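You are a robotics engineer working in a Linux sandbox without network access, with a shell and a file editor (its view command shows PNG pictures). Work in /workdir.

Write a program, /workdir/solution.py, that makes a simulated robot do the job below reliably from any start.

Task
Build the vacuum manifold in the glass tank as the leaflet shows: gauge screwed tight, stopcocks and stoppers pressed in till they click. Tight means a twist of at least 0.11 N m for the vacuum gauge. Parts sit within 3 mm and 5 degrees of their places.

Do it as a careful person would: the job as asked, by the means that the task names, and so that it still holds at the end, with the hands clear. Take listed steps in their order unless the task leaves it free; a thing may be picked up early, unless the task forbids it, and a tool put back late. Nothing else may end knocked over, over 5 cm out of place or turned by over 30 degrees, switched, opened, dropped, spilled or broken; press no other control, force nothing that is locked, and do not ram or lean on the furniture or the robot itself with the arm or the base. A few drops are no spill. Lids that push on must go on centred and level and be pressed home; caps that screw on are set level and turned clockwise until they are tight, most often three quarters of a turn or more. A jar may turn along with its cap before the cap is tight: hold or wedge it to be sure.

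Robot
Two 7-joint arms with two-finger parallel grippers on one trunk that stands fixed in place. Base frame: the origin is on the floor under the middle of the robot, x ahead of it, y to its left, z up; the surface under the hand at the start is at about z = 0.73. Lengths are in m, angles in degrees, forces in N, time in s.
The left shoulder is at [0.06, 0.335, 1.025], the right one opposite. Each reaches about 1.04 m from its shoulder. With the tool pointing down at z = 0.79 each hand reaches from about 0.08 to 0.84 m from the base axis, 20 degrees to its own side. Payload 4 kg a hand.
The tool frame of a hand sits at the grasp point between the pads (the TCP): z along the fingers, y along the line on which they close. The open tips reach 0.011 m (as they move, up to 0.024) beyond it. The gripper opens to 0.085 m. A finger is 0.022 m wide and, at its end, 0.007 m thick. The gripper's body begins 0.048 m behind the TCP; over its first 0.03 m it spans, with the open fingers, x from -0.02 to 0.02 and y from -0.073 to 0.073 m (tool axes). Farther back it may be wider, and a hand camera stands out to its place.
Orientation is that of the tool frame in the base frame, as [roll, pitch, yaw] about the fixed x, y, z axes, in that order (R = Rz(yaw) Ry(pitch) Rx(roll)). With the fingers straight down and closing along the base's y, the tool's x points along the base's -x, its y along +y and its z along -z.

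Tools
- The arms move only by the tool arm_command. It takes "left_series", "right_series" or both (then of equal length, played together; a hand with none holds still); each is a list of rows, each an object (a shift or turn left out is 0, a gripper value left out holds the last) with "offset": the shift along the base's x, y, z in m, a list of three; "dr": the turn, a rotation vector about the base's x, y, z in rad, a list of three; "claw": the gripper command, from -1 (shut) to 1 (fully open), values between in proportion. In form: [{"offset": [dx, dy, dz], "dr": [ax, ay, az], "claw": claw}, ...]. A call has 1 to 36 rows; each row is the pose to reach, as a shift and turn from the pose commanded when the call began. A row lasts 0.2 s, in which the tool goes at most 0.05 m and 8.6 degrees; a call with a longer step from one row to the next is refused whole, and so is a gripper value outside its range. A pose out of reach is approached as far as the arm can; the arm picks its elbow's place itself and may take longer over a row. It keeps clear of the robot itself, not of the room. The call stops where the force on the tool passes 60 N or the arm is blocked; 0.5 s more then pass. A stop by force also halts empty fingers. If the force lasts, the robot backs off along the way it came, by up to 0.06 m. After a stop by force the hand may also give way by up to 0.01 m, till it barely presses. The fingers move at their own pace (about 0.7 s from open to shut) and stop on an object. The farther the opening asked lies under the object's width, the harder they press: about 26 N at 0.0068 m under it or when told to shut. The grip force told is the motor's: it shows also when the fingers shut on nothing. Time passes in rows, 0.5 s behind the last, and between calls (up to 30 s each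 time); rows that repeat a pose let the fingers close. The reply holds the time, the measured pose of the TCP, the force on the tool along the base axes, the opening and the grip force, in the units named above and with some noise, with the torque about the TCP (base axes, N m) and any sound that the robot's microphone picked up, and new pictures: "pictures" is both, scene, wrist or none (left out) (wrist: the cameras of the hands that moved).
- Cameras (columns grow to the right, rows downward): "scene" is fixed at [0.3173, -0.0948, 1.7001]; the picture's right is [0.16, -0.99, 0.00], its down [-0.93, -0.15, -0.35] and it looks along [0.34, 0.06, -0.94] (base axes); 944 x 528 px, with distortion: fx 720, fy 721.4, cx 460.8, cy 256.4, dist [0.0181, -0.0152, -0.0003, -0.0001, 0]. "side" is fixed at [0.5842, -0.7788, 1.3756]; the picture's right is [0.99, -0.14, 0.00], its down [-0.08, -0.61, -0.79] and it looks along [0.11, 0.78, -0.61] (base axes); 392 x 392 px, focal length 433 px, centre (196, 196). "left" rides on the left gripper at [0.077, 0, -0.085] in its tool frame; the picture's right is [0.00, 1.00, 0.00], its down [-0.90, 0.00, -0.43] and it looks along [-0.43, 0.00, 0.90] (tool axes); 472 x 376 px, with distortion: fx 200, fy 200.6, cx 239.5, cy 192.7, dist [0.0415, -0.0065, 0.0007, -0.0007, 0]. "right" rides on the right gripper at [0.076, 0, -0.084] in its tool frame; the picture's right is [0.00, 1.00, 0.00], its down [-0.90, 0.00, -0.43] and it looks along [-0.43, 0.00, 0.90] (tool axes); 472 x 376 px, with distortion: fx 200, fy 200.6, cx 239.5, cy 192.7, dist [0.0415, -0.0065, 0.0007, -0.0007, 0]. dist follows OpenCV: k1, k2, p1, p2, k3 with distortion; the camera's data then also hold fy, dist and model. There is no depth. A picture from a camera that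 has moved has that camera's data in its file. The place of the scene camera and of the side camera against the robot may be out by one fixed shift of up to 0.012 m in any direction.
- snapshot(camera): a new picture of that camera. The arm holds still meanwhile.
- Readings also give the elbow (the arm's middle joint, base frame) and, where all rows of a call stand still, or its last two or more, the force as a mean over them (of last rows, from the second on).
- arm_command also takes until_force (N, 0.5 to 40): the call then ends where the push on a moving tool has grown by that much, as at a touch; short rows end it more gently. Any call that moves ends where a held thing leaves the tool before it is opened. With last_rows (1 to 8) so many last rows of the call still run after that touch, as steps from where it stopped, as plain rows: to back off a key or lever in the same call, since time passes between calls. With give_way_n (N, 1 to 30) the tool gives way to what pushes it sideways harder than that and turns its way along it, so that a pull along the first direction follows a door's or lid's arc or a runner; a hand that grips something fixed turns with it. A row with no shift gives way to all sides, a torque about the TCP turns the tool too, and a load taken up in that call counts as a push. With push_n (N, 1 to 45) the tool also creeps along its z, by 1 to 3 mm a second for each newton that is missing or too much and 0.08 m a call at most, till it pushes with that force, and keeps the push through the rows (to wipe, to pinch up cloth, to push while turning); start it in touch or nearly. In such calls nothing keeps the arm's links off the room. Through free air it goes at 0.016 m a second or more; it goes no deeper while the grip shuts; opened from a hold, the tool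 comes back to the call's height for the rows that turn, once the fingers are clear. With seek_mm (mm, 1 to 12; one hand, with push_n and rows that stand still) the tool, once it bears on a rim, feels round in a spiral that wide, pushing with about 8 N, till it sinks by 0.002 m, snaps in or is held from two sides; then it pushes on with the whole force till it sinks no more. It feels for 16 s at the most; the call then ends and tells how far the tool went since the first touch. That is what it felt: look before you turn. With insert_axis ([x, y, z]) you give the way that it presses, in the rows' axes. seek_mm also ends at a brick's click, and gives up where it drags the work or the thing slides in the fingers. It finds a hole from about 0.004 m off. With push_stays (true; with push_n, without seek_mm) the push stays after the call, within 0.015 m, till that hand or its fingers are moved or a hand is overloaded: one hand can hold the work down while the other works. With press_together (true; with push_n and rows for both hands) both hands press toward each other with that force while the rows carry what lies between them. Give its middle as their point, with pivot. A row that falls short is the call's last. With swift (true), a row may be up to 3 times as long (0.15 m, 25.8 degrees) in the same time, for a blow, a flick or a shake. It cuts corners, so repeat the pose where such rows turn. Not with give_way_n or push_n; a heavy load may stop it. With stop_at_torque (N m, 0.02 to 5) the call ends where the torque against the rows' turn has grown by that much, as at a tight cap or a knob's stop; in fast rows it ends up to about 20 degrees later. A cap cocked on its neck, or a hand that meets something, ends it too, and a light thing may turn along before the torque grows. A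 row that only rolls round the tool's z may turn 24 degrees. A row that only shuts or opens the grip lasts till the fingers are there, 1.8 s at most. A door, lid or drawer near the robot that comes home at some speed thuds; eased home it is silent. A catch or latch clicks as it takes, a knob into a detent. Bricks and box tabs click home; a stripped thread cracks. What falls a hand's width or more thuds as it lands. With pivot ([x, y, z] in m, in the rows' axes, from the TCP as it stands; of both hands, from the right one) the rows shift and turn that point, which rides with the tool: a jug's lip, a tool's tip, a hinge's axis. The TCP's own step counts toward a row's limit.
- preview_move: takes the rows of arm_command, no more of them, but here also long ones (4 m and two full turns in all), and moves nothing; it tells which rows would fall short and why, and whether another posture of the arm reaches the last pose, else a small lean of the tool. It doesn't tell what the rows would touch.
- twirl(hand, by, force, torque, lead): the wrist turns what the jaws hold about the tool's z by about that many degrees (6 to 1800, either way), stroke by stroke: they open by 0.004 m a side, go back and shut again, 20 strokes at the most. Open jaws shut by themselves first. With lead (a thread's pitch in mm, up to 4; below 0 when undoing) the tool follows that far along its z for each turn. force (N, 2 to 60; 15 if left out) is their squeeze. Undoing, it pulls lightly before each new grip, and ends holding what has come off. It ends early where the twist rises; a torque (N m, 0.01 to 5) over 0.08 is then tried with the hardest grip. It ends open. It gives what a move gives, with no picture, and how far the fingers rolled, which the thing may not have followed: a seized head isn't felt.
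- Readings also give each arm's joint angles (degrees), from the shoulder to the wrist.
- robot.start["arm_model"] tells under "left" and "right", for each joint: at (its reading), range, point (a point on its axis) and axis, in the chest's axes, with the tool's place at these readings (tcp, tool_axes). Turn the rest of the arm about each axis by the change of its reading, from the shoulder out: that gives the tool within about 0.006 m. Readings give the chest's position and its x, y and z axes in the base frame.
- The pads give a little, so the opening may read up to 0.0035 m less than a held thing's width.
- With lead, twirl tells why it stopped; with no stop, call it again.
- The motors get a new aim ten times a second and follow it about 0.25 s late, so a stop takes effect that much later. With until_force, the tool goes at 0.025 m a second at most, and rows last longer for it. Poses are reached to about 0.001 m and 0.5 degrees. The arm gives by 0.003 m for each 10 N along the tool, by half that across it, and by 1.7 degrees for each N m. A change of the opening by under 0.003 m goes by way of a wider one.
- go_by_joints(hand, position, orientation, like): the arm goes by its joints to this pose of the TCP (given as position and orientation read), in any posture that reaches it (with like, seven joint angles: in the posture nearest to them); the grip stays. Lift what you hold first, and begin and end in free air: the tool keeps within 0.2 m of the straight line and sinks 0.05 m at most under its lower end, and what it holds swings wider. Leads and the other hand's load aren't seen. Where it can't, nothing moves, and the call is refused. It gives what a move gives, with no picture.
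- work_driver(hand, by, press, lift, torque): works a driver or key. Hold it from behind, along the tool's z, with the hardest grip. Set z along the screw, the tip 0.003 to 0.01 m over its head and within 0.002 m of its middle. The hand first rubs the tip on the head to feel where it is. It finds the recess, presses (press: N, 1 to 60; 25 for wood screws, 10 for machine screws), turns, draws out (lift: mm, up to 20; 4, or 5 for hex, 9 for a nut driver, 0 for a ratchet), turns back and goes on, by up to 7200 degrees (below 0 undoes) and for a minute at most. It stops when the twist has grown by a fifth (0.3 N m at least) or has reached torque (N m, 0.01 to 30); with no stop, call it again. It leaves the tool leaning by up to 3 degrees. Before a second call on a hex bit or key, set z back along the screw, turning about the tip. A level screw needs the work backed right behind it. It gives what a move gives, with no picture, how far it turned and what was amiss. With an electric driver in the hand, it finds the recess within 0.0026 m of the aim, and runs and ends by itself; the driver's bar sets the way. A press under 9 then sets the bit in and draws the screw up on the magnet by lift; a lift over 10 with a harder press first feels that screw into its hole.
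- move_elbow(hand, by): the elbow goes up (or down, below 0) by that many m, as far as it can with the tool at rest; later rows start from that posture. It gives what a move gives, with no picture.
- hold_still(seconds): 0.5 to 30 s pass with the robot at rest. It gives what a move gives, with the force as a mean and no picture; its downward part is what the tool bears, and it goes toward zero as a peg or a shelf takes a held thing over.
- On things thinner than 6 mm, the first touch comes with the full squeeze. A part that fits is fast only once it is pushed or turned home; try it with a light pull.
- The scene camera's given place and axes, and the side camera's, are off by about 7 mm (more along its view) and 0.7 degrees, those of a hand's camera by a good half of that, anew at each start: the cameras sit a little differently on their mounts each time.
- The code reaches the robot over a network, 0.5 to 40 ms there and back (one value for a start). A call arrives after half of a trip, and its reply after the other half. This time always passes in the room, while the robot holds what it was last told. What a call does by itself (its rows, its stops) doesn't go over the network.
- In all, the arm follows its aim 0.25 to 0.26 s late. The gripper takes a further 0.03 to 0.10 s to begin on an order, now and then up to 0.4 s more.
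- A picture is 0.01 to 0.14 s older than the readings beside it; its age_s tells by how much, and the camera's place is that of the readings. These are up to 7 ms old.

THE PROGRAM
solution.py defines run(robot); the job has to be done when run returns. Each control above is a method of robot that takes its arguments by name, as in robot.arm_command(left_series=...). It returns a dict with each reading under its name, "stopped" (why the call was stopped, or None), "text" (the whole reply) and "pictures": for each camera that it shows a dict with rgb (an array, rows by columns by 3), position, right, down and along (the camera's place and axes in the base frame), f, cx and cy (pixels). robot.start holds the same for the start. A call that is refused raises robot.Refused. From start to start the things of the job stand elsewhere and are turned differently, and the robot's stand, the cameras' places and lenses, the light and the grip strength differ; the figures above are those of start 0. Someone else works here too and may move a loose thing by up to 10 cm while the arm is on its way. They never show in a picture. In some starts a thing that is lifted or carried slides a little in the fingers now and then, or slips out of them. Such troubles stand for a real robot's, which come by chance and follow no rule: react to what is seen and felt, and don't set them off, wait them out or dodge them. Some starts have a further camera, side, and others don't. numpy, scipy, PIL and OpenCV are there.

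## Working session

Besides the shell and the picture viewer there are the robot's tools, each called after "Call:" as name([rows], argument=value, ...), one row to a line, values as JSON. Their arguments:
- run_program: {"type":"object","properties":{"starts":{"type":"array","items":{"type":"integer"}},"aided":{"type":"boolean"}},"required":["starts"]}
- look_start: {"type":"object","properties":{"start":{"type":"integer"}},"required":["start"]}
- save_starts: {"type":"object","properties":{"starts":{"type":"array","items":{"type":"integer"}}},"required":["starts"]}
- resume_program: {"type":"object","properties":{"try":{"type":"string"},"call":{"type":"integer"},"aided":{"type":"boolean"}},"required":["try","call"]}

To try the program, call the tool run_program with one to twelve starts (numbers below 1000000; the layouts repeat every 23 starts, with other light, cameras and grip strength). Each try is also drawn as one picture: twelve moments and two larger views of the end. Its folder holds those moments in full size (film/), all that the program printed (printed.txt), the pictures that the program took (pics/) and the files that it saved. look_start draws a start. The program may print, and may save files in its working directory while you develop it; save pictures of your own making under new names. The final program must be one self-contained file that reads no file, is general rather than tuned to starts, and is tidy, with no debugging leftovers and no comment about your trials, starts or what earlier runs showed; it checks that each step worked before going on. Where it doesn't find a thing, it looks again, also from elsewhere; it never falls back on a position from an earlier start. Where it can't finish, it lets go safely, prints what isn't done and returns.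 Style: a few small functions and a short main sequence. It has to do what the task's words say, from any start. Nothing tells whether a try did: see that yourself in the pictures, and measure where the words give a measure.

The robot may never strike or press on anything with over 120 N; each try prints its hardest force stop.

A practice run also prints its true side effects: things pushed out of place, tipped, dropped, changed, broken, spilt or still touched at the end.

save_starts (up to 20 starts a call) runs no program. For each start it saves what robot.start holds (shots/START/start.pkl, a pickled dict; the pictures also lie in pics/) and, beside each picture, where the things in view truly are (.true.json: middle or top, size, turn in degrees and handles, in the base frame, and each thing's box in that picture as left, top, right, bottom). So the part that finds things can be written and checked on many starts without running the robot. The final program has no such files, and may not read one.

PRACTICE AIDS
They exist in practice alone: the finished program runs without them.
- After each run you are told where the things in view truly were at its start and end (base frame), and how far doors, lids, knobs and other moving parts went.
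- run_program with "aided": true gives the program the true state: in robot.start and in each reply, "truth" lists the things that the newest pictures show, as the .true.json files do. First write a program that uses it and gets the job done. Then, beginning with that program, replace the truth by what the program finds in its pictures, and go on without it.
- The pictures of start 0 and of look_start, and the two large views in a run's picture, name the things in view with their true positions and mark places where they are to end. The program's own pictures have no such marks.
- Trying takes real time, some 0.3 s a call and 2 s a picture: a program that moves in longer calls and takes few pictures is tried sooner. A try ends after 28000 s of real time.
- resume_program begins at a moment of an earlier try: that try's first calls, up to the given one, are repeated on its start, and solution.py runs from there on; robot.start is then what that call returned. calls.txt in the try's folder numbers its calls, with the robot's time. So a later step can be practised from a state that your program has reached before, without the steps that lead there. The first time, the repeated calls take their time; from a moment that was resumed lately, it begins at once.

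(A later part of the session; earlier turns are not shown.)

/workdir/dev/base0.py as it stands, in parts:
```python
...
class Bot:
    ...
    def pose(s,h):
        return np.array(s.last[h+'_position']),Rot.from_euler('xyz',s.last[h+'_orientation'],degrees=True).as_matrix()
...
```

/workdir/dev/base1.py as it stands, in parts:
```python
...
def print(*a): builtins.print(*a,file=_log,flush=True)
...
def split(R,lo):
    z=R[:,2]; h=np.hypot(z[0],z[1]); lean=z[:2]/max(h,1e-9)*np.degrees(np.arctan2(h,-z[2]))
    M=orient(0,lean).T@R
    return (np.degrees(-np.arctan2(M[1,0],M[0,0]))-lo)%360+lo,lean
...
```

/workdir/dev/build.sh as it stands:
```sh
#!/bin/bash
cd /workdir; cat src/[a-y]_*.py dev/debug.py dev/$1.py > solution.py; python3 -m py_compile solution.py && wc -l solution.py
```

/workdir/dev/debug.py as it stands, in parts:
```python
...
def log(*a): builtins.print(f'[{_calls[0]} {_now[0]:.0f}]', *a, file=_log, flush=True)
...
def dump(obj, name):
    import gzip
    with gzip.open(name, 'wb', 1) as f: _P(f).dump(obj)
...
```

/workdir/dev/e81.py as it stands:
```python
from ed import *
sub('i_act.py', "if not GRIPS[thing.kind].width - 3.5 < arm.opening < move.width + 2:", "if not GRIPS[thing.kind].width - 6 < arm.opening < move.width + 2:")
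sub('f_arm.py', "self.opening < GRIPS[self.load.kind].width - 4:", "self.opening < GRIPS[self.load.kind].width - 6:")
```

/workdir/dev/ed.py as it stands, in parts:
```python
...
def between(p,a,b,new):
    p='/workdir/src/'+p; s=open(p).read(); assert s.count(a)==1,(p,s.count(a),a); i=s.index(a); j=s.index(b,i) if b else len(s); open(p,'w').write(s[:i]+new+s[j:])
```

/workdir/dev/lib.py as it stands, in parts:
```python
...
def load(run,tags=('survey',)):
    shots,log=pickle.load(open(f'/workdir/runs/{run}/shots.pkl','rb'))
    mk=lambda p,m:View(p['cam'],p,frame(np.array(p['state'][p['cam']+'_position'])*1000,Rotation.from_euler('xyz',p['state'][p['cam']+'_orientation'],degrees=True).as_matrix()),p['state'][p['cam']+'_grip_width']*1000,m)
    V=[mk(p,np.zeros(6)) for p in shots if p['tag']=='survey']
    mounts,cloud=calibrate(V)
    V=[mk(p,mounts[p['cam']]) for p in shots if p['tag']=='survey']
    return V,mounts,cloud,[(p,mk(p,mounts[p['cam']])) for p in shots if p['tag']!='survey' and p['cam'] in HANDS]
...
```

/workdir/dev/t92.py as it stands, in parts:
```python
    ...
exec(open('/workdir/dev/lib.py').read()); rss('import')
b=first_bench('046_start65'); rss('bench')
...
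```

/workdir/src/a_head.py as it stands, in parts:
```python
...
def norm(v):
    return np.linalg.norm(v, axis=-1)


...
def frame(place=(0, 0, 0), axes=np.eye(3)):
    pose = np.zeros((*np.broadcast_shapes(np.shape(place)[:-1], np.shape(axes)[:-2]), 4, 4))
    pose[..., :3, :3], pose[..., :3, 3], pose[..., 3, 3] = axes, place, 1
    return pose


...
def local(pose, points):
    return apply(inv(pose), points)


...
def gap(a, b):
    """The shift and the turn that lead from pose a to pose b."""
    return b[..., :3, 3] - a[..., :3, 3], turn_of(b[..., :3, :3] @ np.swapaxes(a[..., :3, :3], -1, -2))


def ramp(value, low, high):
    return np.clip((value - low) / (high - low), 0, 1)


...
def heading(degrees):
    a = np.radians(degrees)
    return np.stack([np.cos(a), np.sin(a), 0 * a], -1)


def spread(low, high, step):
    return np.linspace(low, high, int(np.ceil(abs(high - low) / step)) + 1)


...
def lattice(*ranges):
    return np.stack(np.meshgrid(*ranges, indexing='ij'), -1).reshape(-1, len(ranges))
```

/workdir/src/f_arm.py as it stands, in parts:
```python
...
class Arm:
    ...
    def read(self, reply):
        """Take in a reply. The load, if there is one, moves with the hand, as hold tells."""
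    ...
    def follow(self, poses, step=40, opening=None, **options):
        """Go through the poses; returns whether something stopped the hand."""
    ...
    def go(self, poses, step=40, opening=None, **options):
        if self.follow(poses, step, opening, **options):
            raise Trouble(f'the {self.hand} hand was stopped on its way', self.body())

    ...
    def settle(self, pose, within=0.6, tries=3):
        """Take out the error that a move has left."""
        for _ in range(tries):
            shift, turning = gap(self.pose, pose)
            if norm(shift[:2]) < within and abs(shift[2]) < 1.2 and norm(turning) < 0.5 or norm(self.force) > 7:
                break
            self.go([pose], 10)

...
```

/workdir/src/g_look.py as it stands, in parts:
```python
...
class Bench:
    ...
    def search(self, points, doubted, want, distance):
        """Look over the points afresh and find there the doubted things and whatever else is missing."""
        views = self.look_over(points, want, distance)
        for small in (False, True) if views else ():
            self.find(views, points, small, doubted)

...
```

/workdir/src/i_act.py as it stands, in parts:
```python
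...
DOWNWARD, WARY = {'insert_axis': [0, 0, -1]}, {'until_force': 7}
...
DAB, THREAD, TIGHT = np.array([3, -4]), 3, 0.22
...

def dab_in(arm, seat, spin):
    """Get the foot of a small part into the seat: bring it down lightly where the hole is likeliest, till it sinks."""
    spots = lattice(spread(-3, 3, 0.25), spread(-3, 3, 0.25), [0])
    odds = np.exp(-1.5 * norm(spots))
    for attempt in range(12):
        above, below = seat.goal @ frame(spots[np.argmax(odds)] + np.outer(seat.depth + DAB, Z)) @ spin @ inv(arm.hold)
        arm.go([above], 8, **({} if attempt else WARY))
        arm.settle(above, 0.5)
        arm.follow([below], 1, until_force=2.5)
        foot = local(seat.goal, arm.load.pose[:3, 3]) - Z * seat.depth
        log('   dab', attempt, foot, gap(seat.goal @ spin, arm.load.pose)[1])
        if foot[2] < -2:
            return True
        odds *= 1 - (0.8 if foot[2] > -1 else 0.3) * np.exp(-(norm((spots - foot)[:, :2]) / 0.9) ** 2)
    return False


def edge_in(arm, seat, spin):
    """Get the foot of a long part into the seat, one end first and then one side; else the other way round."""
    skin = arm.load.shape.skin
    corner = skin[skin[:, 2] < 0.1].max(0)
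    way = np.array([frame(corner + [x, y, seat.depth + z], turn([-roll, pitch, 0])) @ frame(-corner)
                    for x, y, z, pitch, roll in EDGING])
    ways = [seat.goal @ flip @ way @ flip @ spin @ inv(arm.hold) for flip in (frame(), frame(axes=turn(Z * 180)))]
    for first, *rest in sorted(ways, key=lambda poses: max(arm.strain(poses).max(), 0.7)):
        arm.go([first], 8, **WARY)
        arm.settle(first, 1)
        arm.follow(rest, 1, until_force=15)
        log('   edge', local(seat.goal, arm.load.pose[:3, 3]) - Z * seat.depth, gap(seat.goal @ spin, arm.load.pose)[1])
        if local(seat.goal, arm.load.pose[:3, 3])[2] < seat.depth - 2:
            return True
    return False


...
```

```bash
cd /workdir; cat src/f_arm.py; cat dev/debug.py dev/m2.py dev/sum.sh
```

```text
# ---------------------------------------------------------------- moving an arm

UPPER_ARM, FOREARM, WRIST, REACH = 421, 314.5, 310, 718
PARKING, PARKED_JOINTS = (390, 570, 1005), (-25, 16, 0, 95, 0, 68)
DOWN = np.diag([-1, 1, -1])


class Trouble(Exception):
    """A step did not work, and these things may no longer be where they were."""

    def __init__(self, message, *doubted):
        super().__init__(message)
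        self.doubted = doubted


def attitude(spin, lean):
    """The tool's axes: fingers down, spun about the vertical, then leaning by a level vector of degrees."""
    return turn(np.cross(lean, Z)) @ turn(np.multiply.outer(spin, Z)) @ DOWN


def paced(poses, step, angle=8):
    """Poses along the way through these, at most a step and an angle apart; the first is left out."""
    shift, turning = gap(poses[:-1], poses[1:])
    times = np.r_[0, np.cumsum(np.maximum(norm(shift) / step, norm(turning) / angle) + 1e-6)]
    ticks = spread(0, times[-1], 1)[1:]
    return frame(np.transpose([np.interp(ticks, times, poses[:, i, 3]) for i in range(3)]),
                 Slerp(times, Rotation.from_matrix(poses[:, :3, :3]))(ticks).as_matrix())


class Arm:
    def __init__(self, robot, hand):
        self.robot, self.hand, self.side = robot, hand, HANDS[hand]
        self.shoulder = np.array(robot.start['chest position']) * 1000 + [60, 335 * self.side, 0]
        self.camera, self.load, self.hold, self.parked, self.clicks = None, None, None, False, 0
        self.read(robot.start)
        self.socket = inv(self.pose) @ camera_pose(robot.start['pictures'][hand])

    def read(self, reply):
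        """Take in a reply. The load, if there is one, moves with the hand, as hold tells."""
        place, angles, opening, self.force, self.torque, self.joints = (
            np.array(reply[f'{self.hand}_{name}'])
            for name in ('position', 'orientation', 'grip_width', 'ft_force', 'wrist_torque', 'joint angles'))
        self.pose = frame(place * 1000, Rotation.from_euler('xyz', angles, degrees=True).as_matrix())
        self.opening, self.stopped = opening * 1000, reply['stopped']
        heard = ' '.join(re.findall(r'heard:.*', reply['text']))
        self.clicks += heard.count('snap') - heard.count('pop')
        if self.load:
            self.load.pose = self.pose @ self.hold

    def view(self):
        picture = self.robot.snapshot(camera=self.hand)['pictures'][self.hand]
        mount, tone = (self.camera.mount, self.camera.tone) if self.camera else (np.zeros(6), None)
        return View(self.hand, picture, self.pose, self.opening, self.socket, mount, tone)

    def watch_load(self, view):
        """Follow the load if it has slid or tipped in the fingers."""
        held, views = Thing(self.load.kind, self.hold), [view.in_hand()]
        pads, up, long = Z * (fingertip(self.opening) - 6), self.pose[2, :3], not held.shape.small
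        spin = self.hold[:3, 2] * (5 if held.kind == 'stopcock' else 0.2 * long)
        tight, loose = (motions([X * (0.3 + long), Y * 0.15, up * slide], [Y, spin]) for slide in (0.3, 1.5))
        seen = kept = best_fit(held, [(self.hold, tight)], views, [], pads)
        follow_lever(kept, views, [], tight, pads)
        if kept.score < 0.5:
            drops = (0, 3, -3, 6, -6, 9) if abs(unit(held.middle - views[0].eye) @ up) < 0.9 or long else (0,)
            slid = best_fit(held, [(shifted(turned(self.hold, Y * tip, pads), -up * drop), loose) for drop, tip in
                                   lattice(drops, (0, -5, 5, -10, 10, -17, 17, -25, 25))], views, [], pads)
            follow_lever(slid, views, [], tight, pads)
            seen = slid if slid.score > max(kept.score + 0.25, 0.55) else kept
        log('   hold', held.kind, round(kept.score, 2), *(['slid', round(slid.score, 2), round(norm(slid.skin - held.skin).max(), 1), 'TAKEN' * (seen is slid)] if kept.score < 0.5 else []), 'change', *gap(self.hold, seen.pose), 'was', tdiff(self.load), 'is', tdiff(Thing(held.kind, self.pose @ seen.pose)))
        if seen.score > 0.35 and (seen is not kept or held.kind not in ('tube', 'rack')):
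            self.hold, self.load.pose = seen.pose, self.pose @ seen.pose

    def body(self):
        return Thing('hand', self.pose, hand_shape(round(self.opening)))

    def outline(self):
        """Points on the hand and its load, in the tool's frame."""
        skin = hand_shape(round(self.opening)).skin
        return np.r_[skin, apply(self.hold, self.load.shape.skin[::3])] if self.load else skin

    def posture(self, poses, about=160):
        """The way from shoulder to wrist, the lean, and the twist of the wrist away from the arm's bearing."""
        span = poses[..., :3, 3] - WRIST * poses[..., :3, 2] - self.shoulder
        lean = unit(poses[..., :3, 2] * [1, 1, 0]) * (180 - tilt(poses))[..., None]
        spin = np.degrees(np.arctan2(-poses[..., 1, 0] - poses[..., 0, 1], poses[..., 1, 1] - poses[..., 0, 0]))
        return span, lean, (self.side * (spin - bearing(span)) - about + 180) % 360 + about - 180

    def stance(self, place, lean, twist):
        span = place - WRIST * attitude(0, lean)[..., 2] - self.shoulder
        return frame(place, attitude(bearing(span) + self.side * twist, lean))

    def strain(self, poses):
        """How near the poses are to the arm's limits: 0 is easy, beyond 1 is out of reach."""
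        span, _, twist = self.posture(poses)
        far, along = norm(span), poses[..., :3, 2]
        slope = np.arcsin(span[..., 2] / far) - np.arccos(np.clip(
            (far ** 2 + FOREARM ** 2 - UPPER_ARM ** 2) / (2 * far * FOREARM), -1, 1))
        bend = np.degrees(slope - np.arctan2(along[..., 2], np.sum(along * heading(bearing(span)), -1)))
        return np.max([0 * far, 1 + (far - REACH) / 60, (400 - far) / 80, (bend - 97) / 13, (30 - bend) / 20,
                       (np.abs(twist - 160) - 125) / 25, (-self.side * span[..., 1] - 400) / 130], 0)

    def drawn_in(self, poses, least):
        """The poses moved toward the shoulder by so much, or by more where they are out of reach."""
        span = self.posture(poses)[0]
        excess = norm(span[:, :2]) - np.sqrt(np.maximum(REACH ** 2 - span[:, 2] ** 2, 300 ** 2))
        return shifted(poses, -heading(bearing(span)) * np.maximum(excess, least)[:, None])

    def shaft(self, pose, start, end):
        """Poses straight above this one from one height to another, drawn in where they are out of reach."""
        return self.drawn_in(shifted(pose, np.outer(spread(start, end, 15), Z)), 0)

    def route(self, goal, relief, start=None):
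        """Poses that lead the hand and its load up, over all that is in the way, and down to the goal."""
        ends, outline = np.array([self.pose if start is None else start, goal]), self.outline()
        about = np.clip(165 - self.joints[6], 90, 250) if start is None else 160
        span, lean, twist = self.posture(ends, np.array([about, 160]))
        spin = bearing(span) + self.side * twist
        effort = max(norm(gap(*ends)[0]) / 15, (np.ptp(spin) + norm(lean[1] - lean[0])) / 6, 1)
        shares = np.c_[spread(1, 0, 1 / effort), spread(0, 1, 1 / effort)]
        poses = frame(shares @ ends[:, :3, 3], attitude(shares @ spin, shares @ lean))
        for _ in range(15):
            rise = np.maximum(relief.depth(apply(poses, outline)) + 15, 0)
            heights = poses[:, 2, 3] + ndimage.maximum_filter1d(rise * (rise < 380), 3)
            poses[:, 2, 3] = np.minimum(np.maximum.accumulate(heights), np.maximum.accumulate(heights[::-1])[::-1])
            poses = self.drawn_in(poses, 15 * ndimage.maximum_filter1d(rise >= 380, 5))
            if rise.max() < 1:
                break
        up, down = poses[[0, -1], 2, 3] - ends[:, 2, 3]
        return np.concatenate([self.shaft(ends[0], 0, up)[1:], poses, self.shaft(goal, down, 0)[:-1], [goal]])

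    def rows(self, poses):
        rows, last = [], 0 * Z
        for shift, turning in zip(*gap(self.pose, np.array(poses))):
            last = min(turning, turning - 360 * unit(turning), key=lambda option: norm(option - last))
            rows.append({'offset': list(shift / 1000), 'dr': list(np.radians(last))})
        return rows

    def manages(self, poses):
        """Whether the arm can go through these poses from where it is."""
        some = poses[np.unique(np.int_(np.linspace(0, len(poses) - 1, 36)))]
        try:
            return 'every row is in reach' in self.robot.preview_move(**{f'{self.hand}_series': self.rows(some)})['text']
        except self.robot.Refused:
            return False

    def command(self, poses, opening=None, **options):
        rows = self.rows(poses)
        if opening is not None:
            rows[0]['claw'] = opening / 42.5 - 1
        self.parked = False
        try:
            reply = self.robot.arm_command(**{f'{self.hand}_series': rows}, **options)
        except self.robot.Refused as reason:
            raise Trouble(f'a move was refused ({reason})') from reason
        self.read(reply)
        if 'out of reach' in reply['text'] and norm(np.array(gap(self.pose, poses[-1]))).max() > 4:
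            self.stopped = 'out of reach'
        if self.load and self.opening < GRIPS[self.load.kind].width - 6:
            lost, self.load = self.load, None
            if self.opening > 3:
                self.unload()
            raise Trouble(f'the {lost.kind} slipped in the fingers', lost)

    def follow(self, poses, step=40, opening=None, **options):
        """Go through the poses; returns whether something stopped the hand."""
        rows = paced(np.array([self.pose, *poses]), step)
        for part in batches(np.r_[rows, rows[-1:]], 33):
            self.command([*paced(np.array([self.pose, part[0]]), 48, 8.5), *part[1:]], opening, **options)
            if self.stopped:
                return True
        return False

    def go(self, poses, step=40, opening=None, **options):
        if self.follow(poses, step, opening, **options):
            raise Trouble(f'the {self.hand} hand was stopped on its way', self.body())

    def rise(self, height, step=12):
        self.go(self.shaft(self.pose, 0, height)[1:], step)

    def unload(self):
        """Lower what the fingers hold till it touches something, and let go of it."""
        self.load = None
        self.follow([shifted(self.pose, Z * min(TABLE + 27 - self.pose[2, 3], 0))], 4, until_force=3)
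        self.grip(min(self.opening + 20, 85))
        self.rise(60)

    def awkward(self):
        """Whether the arm has wound itself into a posture near the ends of its joints."""
        return self.joints[1] < -5 or np.any(np.abs(self.joints[:6]) > (110, 110, 100, 140, 100, 112))

    def tidy_posture(self):
        """Bring the elbow and wrist of a parked arm back to their usual posture."""
        if np.abs(self.joints[1:6] - PARKED_JOINTS[1:]).max() > 50:
            angles = Rotation.from_matrix(self.pose[:3, :3]).as_euler('xyz', degrees=True)
            with contextlib.suppress(self.robot.Refused):
                self.read(self.robot.go_by_joints(hand=self.hand, position=list(self.pose[:3, 3] / 1000),
                                                  orientation=list(angles), like=[*PARKED_JOINTS, self.joints[6]]))

    def settle(self, pose, within=0.6, tries=3):
        """Take out the error that a move has left."""
        for _ in range(tries):
            shift, turning = gap(self.pose, pose)
            if norm(shift[:2]) < within and abs(shift[2]) < 1.2 and norm(turning) < 0.5 or norm(self.force) > 7:
                break
            self.go([pose], 10)

    def grip(self, opening):
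        self.command([self.pose], opening)

# ---- development only
import pickle, time, builtins, traceback, io
np.set_printoptions(precision=1, suppress=True, linewidth=200)
_log = open('log.txt', 'w'); _shots = []; _calls = [0]; _t0 = time.time(); _now = [0]; _truth = []; _arms = []
def log(*a): builtins.print(f'[{_calls[0]} {_now[0]:.0f}]', *a, file=_log, flush=True)
_NAME = {'manifold tank': 'tank', 'collecting rack': 'rack', 'tank gasket': 'gasket', 'manifold cover': 'cover', 'collecting tube': 'tube', 'vacuum gauge': 'gauge', 'stopcock': 'stopcock', 'cartridge stopper': 'stopper'}
def tdiff(thing):
    """truth minus estimate"""
    same = [t for t in _truth if _NAME.get(t['name'], t['name'].split()[0]) == thing.kind]
    mid = apply(thing.pose, thing.shape.middle - Y * 2.7 * (thing.kind == 'stopcock'))
    if not same: return ''
    t = min(same, key=lambda t: norm(np.array(t['centre']) * 1000 - mid)); d = np.array(t['centre']) * 1000 - mid
    per = {'stopcock': 360, 'tank': 360}.get(thing.kind, 0 if thing.shape.small else 180)
    if norm(d) > 30: return 'T?'
    return f"T{d} tilt {t['tilt']}" + (f" dyaw {(t['yaw'] - bearing(thing.pose[:3, 0]) + per / 2) % per - per / 2:.1f}" if per else '')
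class Spy:
    def __init__(s, robot): s.r = robot; s.start = robot.start; s.Refused = robot.Refused; s.last = dict(robot.start)
    def __getattr__(s, name):
        if name.startswith('__'): raise AttributeError(name)
        def call(**kw):
            try: r = getattr(s.r, name)(**kw)
            except s.Refused as e: log('REFUSED', name, e); raise
            s.last.update(r); _calls[0] += 1; _now[0] = r.get('time_s', _now[0])
            ex = [l for l in r['text'].split('\n') if l and not any(l.startswith(k) for k in ('left_', 'right_', 'time_s', 'chest', 'left joints', 'right joints'))]
            if name == 'snapshot':
                h = kw['camera']; p = dict(r['pictures'][h]); p['rgb'] = cv2.imencode('.png', p['rgb'])[1]; _truth[:] = r.get('truth') or []
                _keep(dict(p, held=[(a.load.kind, a.hold) for a in _arms if a.hand == h and a.load][-1:], cam=h, call=_calls[0], state={k: v for k, v in s.last.items() if k not in ('pictures', 'text', 'arm_model')})); log('  snap', len(_shots) - 1, h)
            elif name == 'preview_move':
                if 'every row is in reach' not in r['text']: log('  preview', ' '.join(ex)[:300])
            else:
                h = kw.get('hand') or ('left' if 'left_series' in kw else 'right' if 'right_series' in kw else s.__dict__.get('h', 'left')); rows = kw.get(h + '_series', []); s.h = h
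                log('  ', h[0], name[:3], len(rows), *[f'{k}={v}' for k, v in kw.items() if 'series' not in k and k not in ('insert_axis', 'position', 'orientation', 'like', 'hand')], 'p', np.array(r[h + '_position']) * 1000, 'w', round(r[h + '_grip_width'] * 1000, 1),
                    'F', r[h + '_ft_force'], 'Mz', r[h + '_wrist_torque'][2], *(['q', np.int_(r[h + '_joint angles']), 'el', round(r[h + '_elbow'][2], 2)] if len(rows) > 8 else []), *[e[:60] if e.startswith('stopped in') and 'changed by' in e else e[:250] for e in ex])
            return r
        return call
_pic = Arm.view
def _picture(a): _arms[:] = [a]; return _pic(a)
Arm.view = _picture
_sf = open('shots.seq', 'wb')
def _keep(p): _shots.append(0); pickle.dump(p, _sf); _sf.flush()
class _P(pickle.Pickler):
    def persistent_id(s, o):
        if isinstance(o, type) and globals().get(o.__name__) is o and o.__module__ == Thing.__module__: return ('class', o.__name__)
        if isinstance(o, Spy): return ('robot', 0)
        if o is LEAFLET: return ('class', 'LEAFLET')
        if isinstance(o, Shape): return ('shape', next(k for k in SHAPES if SHAPES[k] is o))
def dump(obj, name):
    import gzip
    with gzip.open(name, 'wb', 1) as f: _P(f).dump(obj)
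def undump(name, robot):
    import gzip
    class U(pickle.Unpickler):
        def persistent_load(s, p): return globals()[p[1]] if p[0] == 'class' else robot if p[0] == 'robot' else SHAPES[p[1]]
    return U(gzip.open(name)).load()
def checkpoint(bench, seats):
    b = copy.copy(bench); b.wall = b.beside = b.room = None; b.arms = [copy.copy(a) for a in bench.arms]
    for a in b.arms:
        a.camera = copy.copy(a.camera); a.camera.rgb = a.camera.smooth = None
    dump((b, seats, _calls[0]), f'ck_{_calls[0]}.gz'); log('CHECKPOINT', _calls[0])
def restore(name, robot):
    b, seats, _calls[0] = undump(name, robot); L = b.things[0]; L.__dict__.setdefault('table', frame(L.pose[:3, 3], turn(Z * bearing(L.pose[:3, 0])))); b.wall, b.beside = surroundings(b.things[0]); b.room = Relief(b.things[:1], b.beside); b.__dict__.setdefault('stirred', False); [a.camera.__dict__.setdefault('tone', a.__dict__.get('tone')) for a in b.arms]; return b, seats
RESUME = None
_fill, _run = fill, run
def fill(bench, seat, seats):
    if not seat.thing: checkpoint(bench, seats)
    _fill(bench, seat, seats)
def patch(b, seats):
    for a in b.arms: a.__dict__.setdefault('clicks', 0)
    for t in b.things: t.__dict__.setdefault('exact', True)
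    for s in seats: s.__dict__.setdefault('done', bool(s.thing))
def run(robot):
    spy = Spy(robot)
    try:
        if RESUME:
            b, seats = restore(RESUME, spy); patch(b, seats)
            if 'before' in globals(): before(b, seats)
            persist(b, assemble, seats, tries=2)
            for a in b.arms: b.park(a)
        else: _run(spy)
    except Exception: log(traceback.format_exc()); print('EXC', traceback.format_exc()[-200:])
    log('END'); print('real', round(time.time() - _t0)); save()
#!/bin/bash
# sum.sh RUN [pattern]
d=/workdir/runs/$1; [ -d $d ] || d=$(ls -d /workdir/runs/$1* | head -1)
grep -E "${2:-TROUBLE|placed|left [-0-9]|Trace|MOVE|twist|heard: [^s]|Trouble|found|END}" $d/log.txt | sed 's/\[ */[/g; s/  */ /g; s/ q .*el [0-9.]*//; s/ tilt 0//' | cut -c1-${W:-130}
```

```bash
cd /workdir/runs; for d in 047_*; do echo "== $d"; grep -E "aim |dab |left [-0-9]" $d/log.txt | sed 's/\[ */[/g; s/  */ /g' | awk '/aim/{kind=$4; n=0; buf=""} /dab/{n++; s=$0; sub(/.*dab [0-9]+ /,"",s); sub(/\] \[.*/,"]",s); buf=buf " " s} /left/{ if (n>2) print kind, n, buf; else if(n>0) printf "%s:%d ", kind, n}'; echo; done
```

```text
== 047_start56
tube:1 tube:1 tube:1 tube:1 tube:1 tube:1 tube:1 tube:1 tube:1 gauge 3  [-0. -1. -0.6] [0.1 -0.3 -1. ] [0.2 0.7 -3.7]
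gauge 3  [-0. -1. -0.6] [0.1 -0.3 -1. ] [0.2 0.7 -3.7]
stopcock:1 stopcock:1 stopcock:1 stopcock:1 stopcock:1 orange:1 orange:1 green 12  [0.2 -0.2 -0.7] [-0. 0.8 -0.9] [-0.6 -0.3 -0.4] [0.1 -0.4 -0.7] [1.7 1.1 -0.1] [-2. 1.1 -0. ] [0.6 0. -0.6] [-1. 0.6 -0. ] [0.6 -0.8 -0.4] [-0.8 -1.4 -0. ] [0.5 0.8 -1.3] [1.8 0.8 -0.1]
green:1 green:1 purple:2 purple:2 yellow:2 stopper:1 stopper:1 stopper:1 stopper:1 stopper:1 stopper:1 
== 047_start57
tube:1 tube:1 tube:1 tube:1 tube:1 tube:1 tube:1 tube:1 gauge:1 gauge:1 gauge:1 stopcock:1 stopcock:1 stopcock:1 stopcock:1 stopcock:1 stopcock:1 orange:1 orange:1 green:1 green:1 purple:1 yellow:2 yellow:2 stopper:1 stopper:1 stopper:1 stopper:1 stopper:1 
== 047_start58
stopcock 5  [0.1 -0.1 0.6] [0.2 -0. 0.5] [-1. 0.1 -0.2] [-0.1 1. 0.5] [-1.2 -1.1 -4.4]
stopcock 5  [0.1 -0.1 0.6] [0.2 -0. 0.5] [-1. 0.1 -0.2] [-0.1 1. 0.5] [-1.2 -1.1 -4.4]
tube:1 tube:1 tube:1 tube:1 tube:1 tube:1 tube:1 tube:1 gauge:1 stopcock 3  [-0.1 -0.4 -1. ] [-0. 0.3 -1.1] [-0.1 -0.1 -2.9]
stopcock:1 stopcock:1 stopcock:1 stopcock:1 stopcock:1 stopcock:1 orange:2 orange:2 green:2 green:2 purple:1 purple:1 yellow:1 stopper:1 stopper:1 stopper:1 stopper:1 stopper:1 
== 047_start60
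purple:2 tube:1 tube:1 tube:1 tube:1 tube:1 tube:1 tube:1 gauge:1 stopcock:1 stopcock:2 stopcock:2 stopcock:1 stopcock:1 stopcock:1 orange:2 orange:2 green 3  [-0.9 1. -0.3] [0.5 0.2 -1.4] [-0.4 0.3 -3.9]
purple 3  [0.4 -0. -0.8] [0. -0.1 0.1] [0.4 0.5 -3.4]
yellow 3  [-1.3 0. -0.1] [-0.5 -0.1 -0.8] [0.5 0.1 -3.2]
yellow 3  [-1.3 0. -0.1] [-0.5 -0.1 -0.8] [0.5 0.1 -3.2]
stopper:1 stopper:1 stopper:1 stopper:1 
== 047_start64
stopcock:1 stopcock:1 tube:1 tube:1 tube:1 tube:1 tube:1 tube:1 tube:1 tube:1 gauge:1 gauge:1 gauge:1 gauge:1 gauge:1 stopcock:1 stopcock:1 stopcock:1 stopcock:1 stopcock:1 stopcock:1 orange:1 orange:1 green:2 green:2 purple 12  [-0.6 -0.6 -0.4] [0.9 0.9 -0.7] [-0.2 0.1 -0.6] [0.6 -0.1 -0.6] [-0.4 1.4 -0.6] [0.5 -0.7 -0.4] [-1. -0.3 -0.6] [-0.9 0.9 -0.6] [-0.2 -2. -0.7] [1.7 -0.4 -0.7] [1.3 -1.6 -0.5] [0.4 0.1 -0.6]
purple:1 purple:1 yellow:1 yellow:1 stopper:1 stopper:1 stopper:1 stopper:1 stopper:1 stopper:1 
== 047_start72
tube:1 tube:1 tube:1 tube:1 tube:1 tube:1 tube:1 tube:1 gauge:1 gauge:1 gauge:1 stopcock:1 stopcock:2 stopcock:2 stopcock:2 stopcock:2 stopcock:1 stopcock:1 orange:1 orange:1 green:2 green:2 purple:1 purple:1 yellow 3  [0.8 -0.3 -0.2] [0.2 -0.3 -1. ] [-0.1 -0.6 -4.5]
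yellow 3  [0.8 -0.3 -0.2] [0.2 -0.3 -1. ] [-0.1 -0.6 -4.5]
stopper:1 stopper:1 stopper:1 stopper:1 stopper:1 stopper:1 
== 047_start74
tube:1 tube:1 tube:1 tube:1 tube:1 tube:1 tube:1 tube:1 gauge:1 gauge:1 stopcock:1 stopcock:1 stopcock 3  [-0.2 0.2 -1.2] [0. -0.3 -1.9] [0. -0. -3.9]
stopcock:1 stopcock:1 stopcock:1 orange:2 orange:2 green:1 purple:1 purple:1 purple:1 yellow 10  [-0.3 -0.2 -0.9] [-0.2 -0.4 -1.1] [-0.4 0. -1.2] [0.7 0.2 0. ] [-0.6 -0.3 -0.6] [-1. 0.4 -0.6] [0.1 1.3 0.1] [1.3 -0.8 0.2] [-0.8 -0.9 -0.8] [-0.8 -0.8 -4.2]
yellow 10  [-0.3 -0.2 -0.9] [-0.2 -0.4 -1.1] [-0.4 0. -1.2] [0.7 0.2 0. ] [-0.6 -0.3 -0.6] [-1. 0.4 -0.6] [0.1 1.3 0.1] [1.3 -0.8 0.2] [-0.8 -0.9 -0.8] [-0.8 -0.8 -4.2]
stopper:1 stopper:1 stopper:1 stopper:1 stopper:1 
== 047_start78
tube:1 tube:1 tube:1 tube:1 tube:1 tube:1 tube:1 tube:1 gauge:1 gauge:1 stopcock:1 stopcock:1 stopcock:1 stopcock:1 stopcock 12  [-1. 0.5 -0.1] [0.7 0.6 -0.6] [0.9 1.1 -0.6] [-0.2 -0.3 -0.2] [-0.1 0. -0.1] [1.2 -1.7 -0. ] [0.4 -1.4 -0.2] [1.4 0. 0.1] [-1.5 -2.4 -0.1] [-0.8 -0.8 -0.1] [-0.2 1.3 -1.5] [1.5 -0.8 -0.4]
stopcock 9  [-0.8 0.1 0.1] [-0. 1. -1.] [0.3 -1.6 -0.1] [0.2 -0.2 -0. ] [-0.2 0.2 -0. ] [0.5 0.1 -0. ] [-1.3 1.1 -0.6] [-0.1 -0.4 -0. ] [-0.6 0.9 -3.6]
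stopcock 9  [-0.8 0.1 0.1] [-0. 1. -1.] [0.3 -1.6 -0.1] [0.2 -0.2 -0. ] [-0.2 0.2 -0. ] [0.5 0.1 -0. ] [-1.3 1.1 -0.6] [-0.1 -0.4 -0. ] [-0.6 0.9 -3.6]
orange 12  [-2.1 0.8 0.1] [0.2 0.3 -0.1] [-0.7 -1.7 -0.3] [-0.5 0.2 -0.2] [-0.7 -1.8 0. ] [0.3 -1.8 0. ] [-0.2 -0.9 -0.1] [-1.3 -0.5 -0. ] [1.4 -0.2 -0.4] [0.2 0.3 -1.4] [-0.3 1.2 -0.4] [0.4 -0.2 -0.6]
orange 9  [0.3 -0. -0. ] [-0.2 0.7 0.1] [-1.2 0.8 -0. ] [-0.2 -1.2 -0. ] [-0.3 -0.8 -0. ] [0.5 0.1 -0.1] [-0.8 -0.1 0.2] [0.8 -1.1 -0. ] [1.4 1. -3.9]
orange 9  [0.3 -0. -0. ] [-0.2 0.7 0.1] [-1.2 0.8 -0. ] [-0.2 -1.2 -0. ] [-0.3 -0.8 -0. ] [0.5 0.1 -0.1] [-0.8 -0.1 0.2] [0.8 -1.1 -0. ] [1.4 1. -3.9]
green 4  [-1. -0.4 0.1] [-0.6 -0.7 -0.1] [0.3 -0.8 0.2] [1.4 0.2 -3. ]
green 4  [-1. -0.4 0.1] [-0.6 -0.7 -0.1] [0.3 -0.8 0.2] [1.4 0.2 -3. ]
purple:2 purple:2 yellow:2 stopper:1 stopper:1 stopper:1 stopper:1 
== 047_start89
tube:1 tube:1 tube:1 tube:1 tube:1 gauge:2 stopcock:1 stopcock:1 stopcock:1 stopcock 4  [-0. -0. -0.] [0.1 -0.1 -0.8] [-0.5 1.5 0.9] [-1.5 -0.5 -4.3]
stopcock:1 stopcock:1 stopcock:1 orange:1 orange:1 green:1 purple:1 purple:1 yellow:2 yellow:2 stopper:1 stopper:1 stopper:1 stopper:1 stopper:1 
== 047_start90
tube:1 tube:1 tube:1 tube:1 tube:1 tube:1 tube:1 tube:1 gauge:1 gauge:1 gauge:1 stopcock:1 stopcock:1 stopcock:1 stopcock:2 stopcock:1 stopcock:1 orange:1 orange:1 green 12  [-0.7 0.4 -0.2] [0.7 0.2 -1.1] [0.1 -0. -0.8] [0.2 -0.2 -0.9] [0.3 -0.7 -0.5] [0.1 0.8 -0.5] [-1.1 -1.3 0.2] [1.4 0.4 -1.3] [-1.4 -0.7 -0.1] [1.4 -1.6 -0.1] [-0.6 1.4 -0.1] [1. 0.4 -0.8]
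green:1 green:1 purple:2 purple:2 yellow:1 yellow:1 stopper:1 stopper:1 stopper:1 stopper:1 stopper:1 stopper:1 
```

```bash
cd /workdir; cat > dev/dabs.py <<'E'
import glob,re,numpy as np, pickle
import matplotlib; matplotlib.use('Agg')
E
python3 -c "import matplotlib" 2>&1; cat > dev/dabs.py <<'E'
import glob,re,numpy as np, pickle
seqs=[]
for f in sorted(glob.glob('/workdir/runs/0[3-9]*/log.txt')):
    cur=None
    for l in open(f):
        m=re.search(r'   aim (\w+)',l)
        if m: cur=dict(kind=m.group(1),run=f.split('/')[-2],d=[]); seqs.append(cur)
        m=re.search(r'   dab (\d+) \[([^\]]*)\]',l)
        if m and cur is not None:
            if int(m.group(1))==0 and cur['d']: cur=dict(kind=cur['kind'],run=cur['run'],d=[]); seqs.append(cur)
            cur['d'].append([float(x) for x in m.group(2).split()])
seqs=[s for s in seqs if s['d']]
pickle.dump(seqs,open('/tmp/dabs.pkl','wb'))
fam=lambda k: k if k in('stopcock','stopper','tube','gauge') else 'cart'
for k in ('stopcock','cart','gauge','stopper','tube'):
    ss=[s for s in seqs if fam(s['kind'])==k]
    print(k,len(ss),'hist',np.bincount([len(s['d']) for s in ss]),'fail',sum(s['d'][-1][2]>=-2 for s in ss))
    P=np.array([(np.hypot(*(np.array(d[:2])-s['d'][-1][:2])),d[2]) for s in ss if s['d'][-1][2]<-2 for d in s['d'][:-1]]).reshape(-1,2)
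    for a in np.arange(0,3.6,0.4):
        z=P[(P[:,0]>=a)&(P[:,0]<a+0.4),1]
        if len(z): print('  ',round(a,1),len(z),np.round(np.percentile(z,[10,30,50,70,90]),1))
E
python3 dev/dabs.py
```

```text
Traceback (most recent call last):
  File "<string>", line 1, in <module>
    import matplotlib
ModuleNotFoundError: No module named 'matplotlib'
stopcock 237 hist [  0 167  41  20   3   1   1   0   1   1   1   0   1] fail 2
   0.0 15 [-1.9 -1.6 -1.2 -1.  -0.4]
   0.4 28 [-1.5 -1.2 -1.1 -0.7 -0.2]
   0.8 37 [-1.6 -1.2 -0.9 -0.3  0.4]
   1.2 13 [-1.8 -0.4 -0.2  0.   0.2]
   1.6 8 [-0.2  0.   0.3  0.4  0.5]
   2.0 9 [-0.4 -0.2 -0.1  0.4  0.9]
   2.4 8 [-0.1  0.   0.1  0.2  0.9]
   2.8 2 [-0.1 -0.1 -0.  -0.  -0. ]
   3.2 1 [1.2 1.2 1.2 1.2 1.2]
cart 331 hist [  0 181 115  12   9   3   3   1   0   1   2   0   4] fail 57
   0.0 25 [-1.4 -1.2 -0.9 -0.8 -0.5]
   0.4 38 [-1.3 -1.1 -0.9 -0.7 -0.3]
   0.8 41 [-1.5 -1.1 -0.9 -0.6  0.2]
   1.2 22 [-1.  -0.4 -0.   0.2  0.3]
   1.6 13 [-0.5 -0.1  0.   0.2  0.5]
   2.0 10 [-0.2 -0.   0.   0.1  1.6]
   2.4 13 [-0.6 -0.2  0.   0.   0.3]
   2.8 1 [-0. -0. -0. -0. -0.]
gauge 60 hist [ 0 43  5  7  4  0  0  1] fail 4
   0.0 3 [-1.4 -1.3 -1.3 -0.8 -0.3]
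   0.4 5 [-1.6 -1.5 -1.4 -0.4  0.4]
   0.8 7 [-1.8 -1.4 -1.3 -0.9 -0.5]
   1.2 8 [-0.6 -0.4  0.   0.3  0.5]
   1.6 3 [-0.6 -0.6 -0.6 -0.6 -0.6]
   2.0 2 [-0.6 -0.4 -0.1  0.2  0.6]
   2.4 1 [-0.6 -0.6 -0.6 -0.6 -0.6]
stopper 193 hist [  0 181   6   0   0   0   1   1   0   0   0   0   4] fail 5
   0.4 1 [-1.5 -1.5 -1.5 -1.5 -1.5]
   0.8 2 [-1.2 -0.9 -0.7 -0.5 -0.2]
   1.2 3 [-1.9 -1.6 -1.3 -1.2 -1.1]
   1.6 2 [-1.5 -1.2 -0.8 -0.4 -0.1]
   2.8 1 [0.4 0.4 0.4 0.4 0.4]
tube 271 hist [  0 262   5   0   1   0   0   1   0   0   0   0   2] fail 3
   0.8 1 [-1.2 -1.2 -1.2 -1.2 -1.2]
   1.2 2 [-1.6 -1.3 -1.1 -0.9 -0.6]
   1.6 2 [-0.6 -0.3 -0.1  0.1  0.4]
   2.4 1 [-0.5 -0.5 -0.5 -0.5 -0.5]
   2.8 1 [-0.6 -0.6 -0.6 -0.6 -0.6]
   3.2 1 [-0.5 -0.5 -0.5 -0.5 -0.5]
```

```bash
cd /workdir; cat src/a_head.py; cat > dev/dabsim.py <<'E'
import numpy as np, pickle
exec(open('/workdir/src/a_head.py').read())
rng=np.random.default_rng(0)
def world(hole,level,aim):
    foot=aim[:2]+rng.normal(0,0.45,2); d=norm(foot-hole)
    if rng.random()<np.interp(d,[0,0.4,0.7,1.0,1.3],[0.8,0.75,0.5,0.15,0]): return np.r_[foot,-4]
    return np.r_[foot,max(-1.95,level-1.1*(1-ramp(d,0.8,1.5))+rng.normal(0,0.33))]
def old():
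    spots=lattice(spread(-3,3,.25),spread(-3,3,.25),[0]); odds=np.exp(-1.5*norm(spots))
    while True:
        foot=yield spots[np.argmax(odds)]
        odds*=1-(0.8 if foot[2]>-1 else 0.3)*np.exp(-(norm((spots-foot)[:,:2])/0.9)**2)
def new(miss=0.6,w=0.8,fl=0.1,sz=0.5,zl=2):
    spots=lattice(spread(-3,3,.25),spread(-3,3,.25),spread(-1,1,.25)); odds=np.exp(-1.5*norm(spots[:,:2])-zl*abs(spots[:,2]))
    while True:
        foot=yield spots[np.argmax(odds)]*[1,1,0]
        away=norm((spots-foot)[:,:2])
        odds*=(1-miss*np.exp(-(away/w)**2))*(fl+np.exp(-((foot[2]-spots[:,2]+1.1*(1-ramp(away,0.8,1.6)))/sz)**2))
for name,f in [('old',old),('new',new),('new.8',lambda:new(.8)),('new.4',lambda:new(.4)),('fl.2',lambda:new(fl=.2)),('zl1',lambda:new(zl=1))]:
    out=[]
    for off,lev in [(0.5,0),(1,0),(1.5,0),(2,0),(2.5,0),(1.5,-0.6),(2.2,-0.6),(1.5,0.5)]:
        n=[]
        for _ in range(200):
            hole=heading(rng.uniform(0,360))[:2]*off; g=f(); aim=next(g)
            for k in range(12):
                foot=world(hole,lev,aim)
                if foot[2]<-2: break
                aim=g.send(foot)
            else: k=12
            n.append(k+1)
        out.append(f'{np.mean(n):.1f}/{np.mean(np.array(n)>12):.2f}')
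    print(name,*out)
E
python3 dev/dabsim.py
```

```text
"""Build the vacuum manifold. Lengths are in mm, angles in degrees, poses are 4 x 4 matrices."""
import contextlib
import copy
import functools
import itertools
import re
from collections import Counter, namedtuple

import cv2
import numpy as np
from numpy.linalg import inv
from scipy import ndimage
from scipy.optimize import least_squares
from scipy.spatial import KDTree
from scipy.spatial.transform import Rotation, Slerp

X, Y, Z = np.eye(3)
HANDS = {'left': 1, 'right': -1}


# ---------------------------------------------------------------- geometry

def norm(v):
    return np.linalg.norm(v, axis=-1)


def unit(v):
    return np.asarray(v, float) / np.maximum(norm(v), 1e-9)[..., None]


def turn(vector):
    return Rotation.from_rotvec(vector, degrees=True).as_matrix()


def turn_of(matrix):
    return Rotation.from_matrix(matrix).as_rotvec(degrees=True)


def frame(place=(0, 0, 0), axes=np.eye(3)):
    pose = np.zeros((*np.broadcast_shapes(np.shape(place)[:-1], np.shape(axes)[:-2]), 4, 4))
    pose[..., :3, :3], pose[..., :3, 3], pose[..., 3, 3] = axes, place, 1
    return pose


def shifted(pose, by):
    return frame(by) @ pose


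def turned(pose, vector, about):
    return frame(about, turn(vector)) @ shifted(pose, -np.asarray(about))


def apply(pose, points):
    place = pose[..., None, :3, 3] if np.ndim(points) > 1 else pose[..., :3, 3]
    return points @ np.swapaxes(pose[..., :3, :3], -1, -2) + place


def local(pose, points):
    return apply(inv(pose), points)


def tilt(pose):
    return np.degrees(np.arccos(np.clip(pose[..., 2, 2], -1, 1)))


def gap(a, b):
    """The shift and the turn that lead from pose a to pose b."""
    return b[..., :3, 3] - a[..., :3, 3], turn_of(b[..., :3, :3] @ np.swapaxes(a[..., :3, :3], -1, -2))


def ramp(value, low, high):
    return np.clip((value - low) / (high - low), 0, 1)


def bearing(v):
    return np.degrees(np.arctan2(v[..., 1], v[..., 0]))


def heading(degrees):
    a = np.radians(degrees)
    return np.stack([np.cos(a), np.sin(a), 0 * a], -1)


def spread(low, high, step):
    return np.linspace(low, high, int(np.ceil(abs(high - low) / step)) + 1)


def batches(items, size=100):
    return np.array_split(items, len(items) // size + 1)


def lattice(*ranges):
    return np.stack(np.meshgrid(*ranges, indexing='ij'), -1).reshape(-1, len(ranges))

old 2.3/0.01 4.0/0.06 7.6/0.18 10.7/0.54 12.3/0.81 7.1/0.11 11.6/0.65 7.3/0.20
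new 2.4/0.00 3.6/0.00 5.2/0.01 8.1/0.13 10.3/0.36 6.2/0.05 10.5/0.48 5.6/0.05
new.8 2.4/0.01 3.6/0.01 5.1/0.01 7.5/0.10 9.8/0.31 5.8/0.03 10.3/0.36 5.0/0.01
new.4 2.5/0.00 3.5/0.00 5.2/0.04 7.8/0.15 10.8/0.48 7.1/0.10 11.5/0.62 5.5/0.02
fl.2 2.3/0.00 3.4/0.00 5.2/0.03 7.8/0.13 10.7/0.43 6.3/0.03 11.5/0.61 5.3/0.03
zl1 2.4/0.00 3.6/0.01 5.6/0.03 8.4/0.17 11.2/0.54 6.0/0.04 10.5/0.45 5.5/0.03
```

```bash
cd /workdir; cat dev/ed.py; cat > /tmp/e.py <<'E'
import sys; sys.path.insert(0,'/workdir/dev')
from ed import *
between('i_act.py','def dab_in(','def edge_in(','''def dab_in(arm, seat, spin):
    """Get the foot of a small part into the seat: bring it down lightly where the hole is likeliest, till it sinks.
    Close to the hole it stops a little lower, on the chamfer."""
    spots = lattice(spread(-3, 3, 0.25), spread(-3, 3, 0.25), spread(-1, 1, 0.25))
    odds = np.exp(-1.4 * norm(spots[:, :2]) - 2 * np.abs(spots[:, 2]))
    for attempt in range(13):
        aim = spots[np.argmax(odds)] * [1, 1, 0] + np.outer(seat.depth + DAB, Z)
        above, below = seat.goal @ frame(aim) @ spin @ inv(arm.hold)
        arm.go([above], 8, **({} if attempt else WARY))
        arm.settle(above, 0.5)
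        arm.follow([below], 1, until_force=2.5)
        foot = local(seat.goal, arm.load.pose[:3, 3]) - Z * seat.depth
        log('   dab', attempt, foot, gap(seat.goal @ spin, arm.load.pose)[1])
        if foot[2] < -2:
            return True
        away = norm((spots - foot)[:, :2])
        surprise = foot[2] - spots[:, 2] + 1.1 * (1 - ramp(away, 0.8, 1.6))
        odds *= (1 - 0.8 * np.exp(-(away / 0.8) ** 2)) * (0.12 + np.exp(-(surprise / 0.5) ** 2))
    return False


''')
E
python3 /tmp/e.py; grep -n -A24 "^def dab_in" src/i_act.py | tail -8; bash dev/build.sh m2
```

```text
def sub(p,a,b):
    p='/workdir/src/'+p; s=open(p).read(); assert s.count(a)==1,(p,s.count(a),a); open(p,'w').write(s.replace(a,b))
def between(p,a,b,new):
    p='/workdir/src/'+p; s=open(p).read(); assert s.count(a)==1,(p,s.count(a),a); i=s.index(a); j=s.index(b,i) if b else len(s); open(p,'w').write(s[:i]+new+s[j:])
122-        odds *= (1 - 0.8 * np.exp(-(away / 0.8) ** 2)) * (0.12 + np.exp(-(surprise / 0.5) ** 2))
123-    return False
124-
125-
126-def edge_in(arm, seat, spin):
127-    """Get the foot of a long part into the seat, one end first and then one side; else the other way round."""
128-    skin = arm.load.shape.skin
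129-    corner = skin[skin[:, 2] < 0.1].max(0)
2175 solution.py
```

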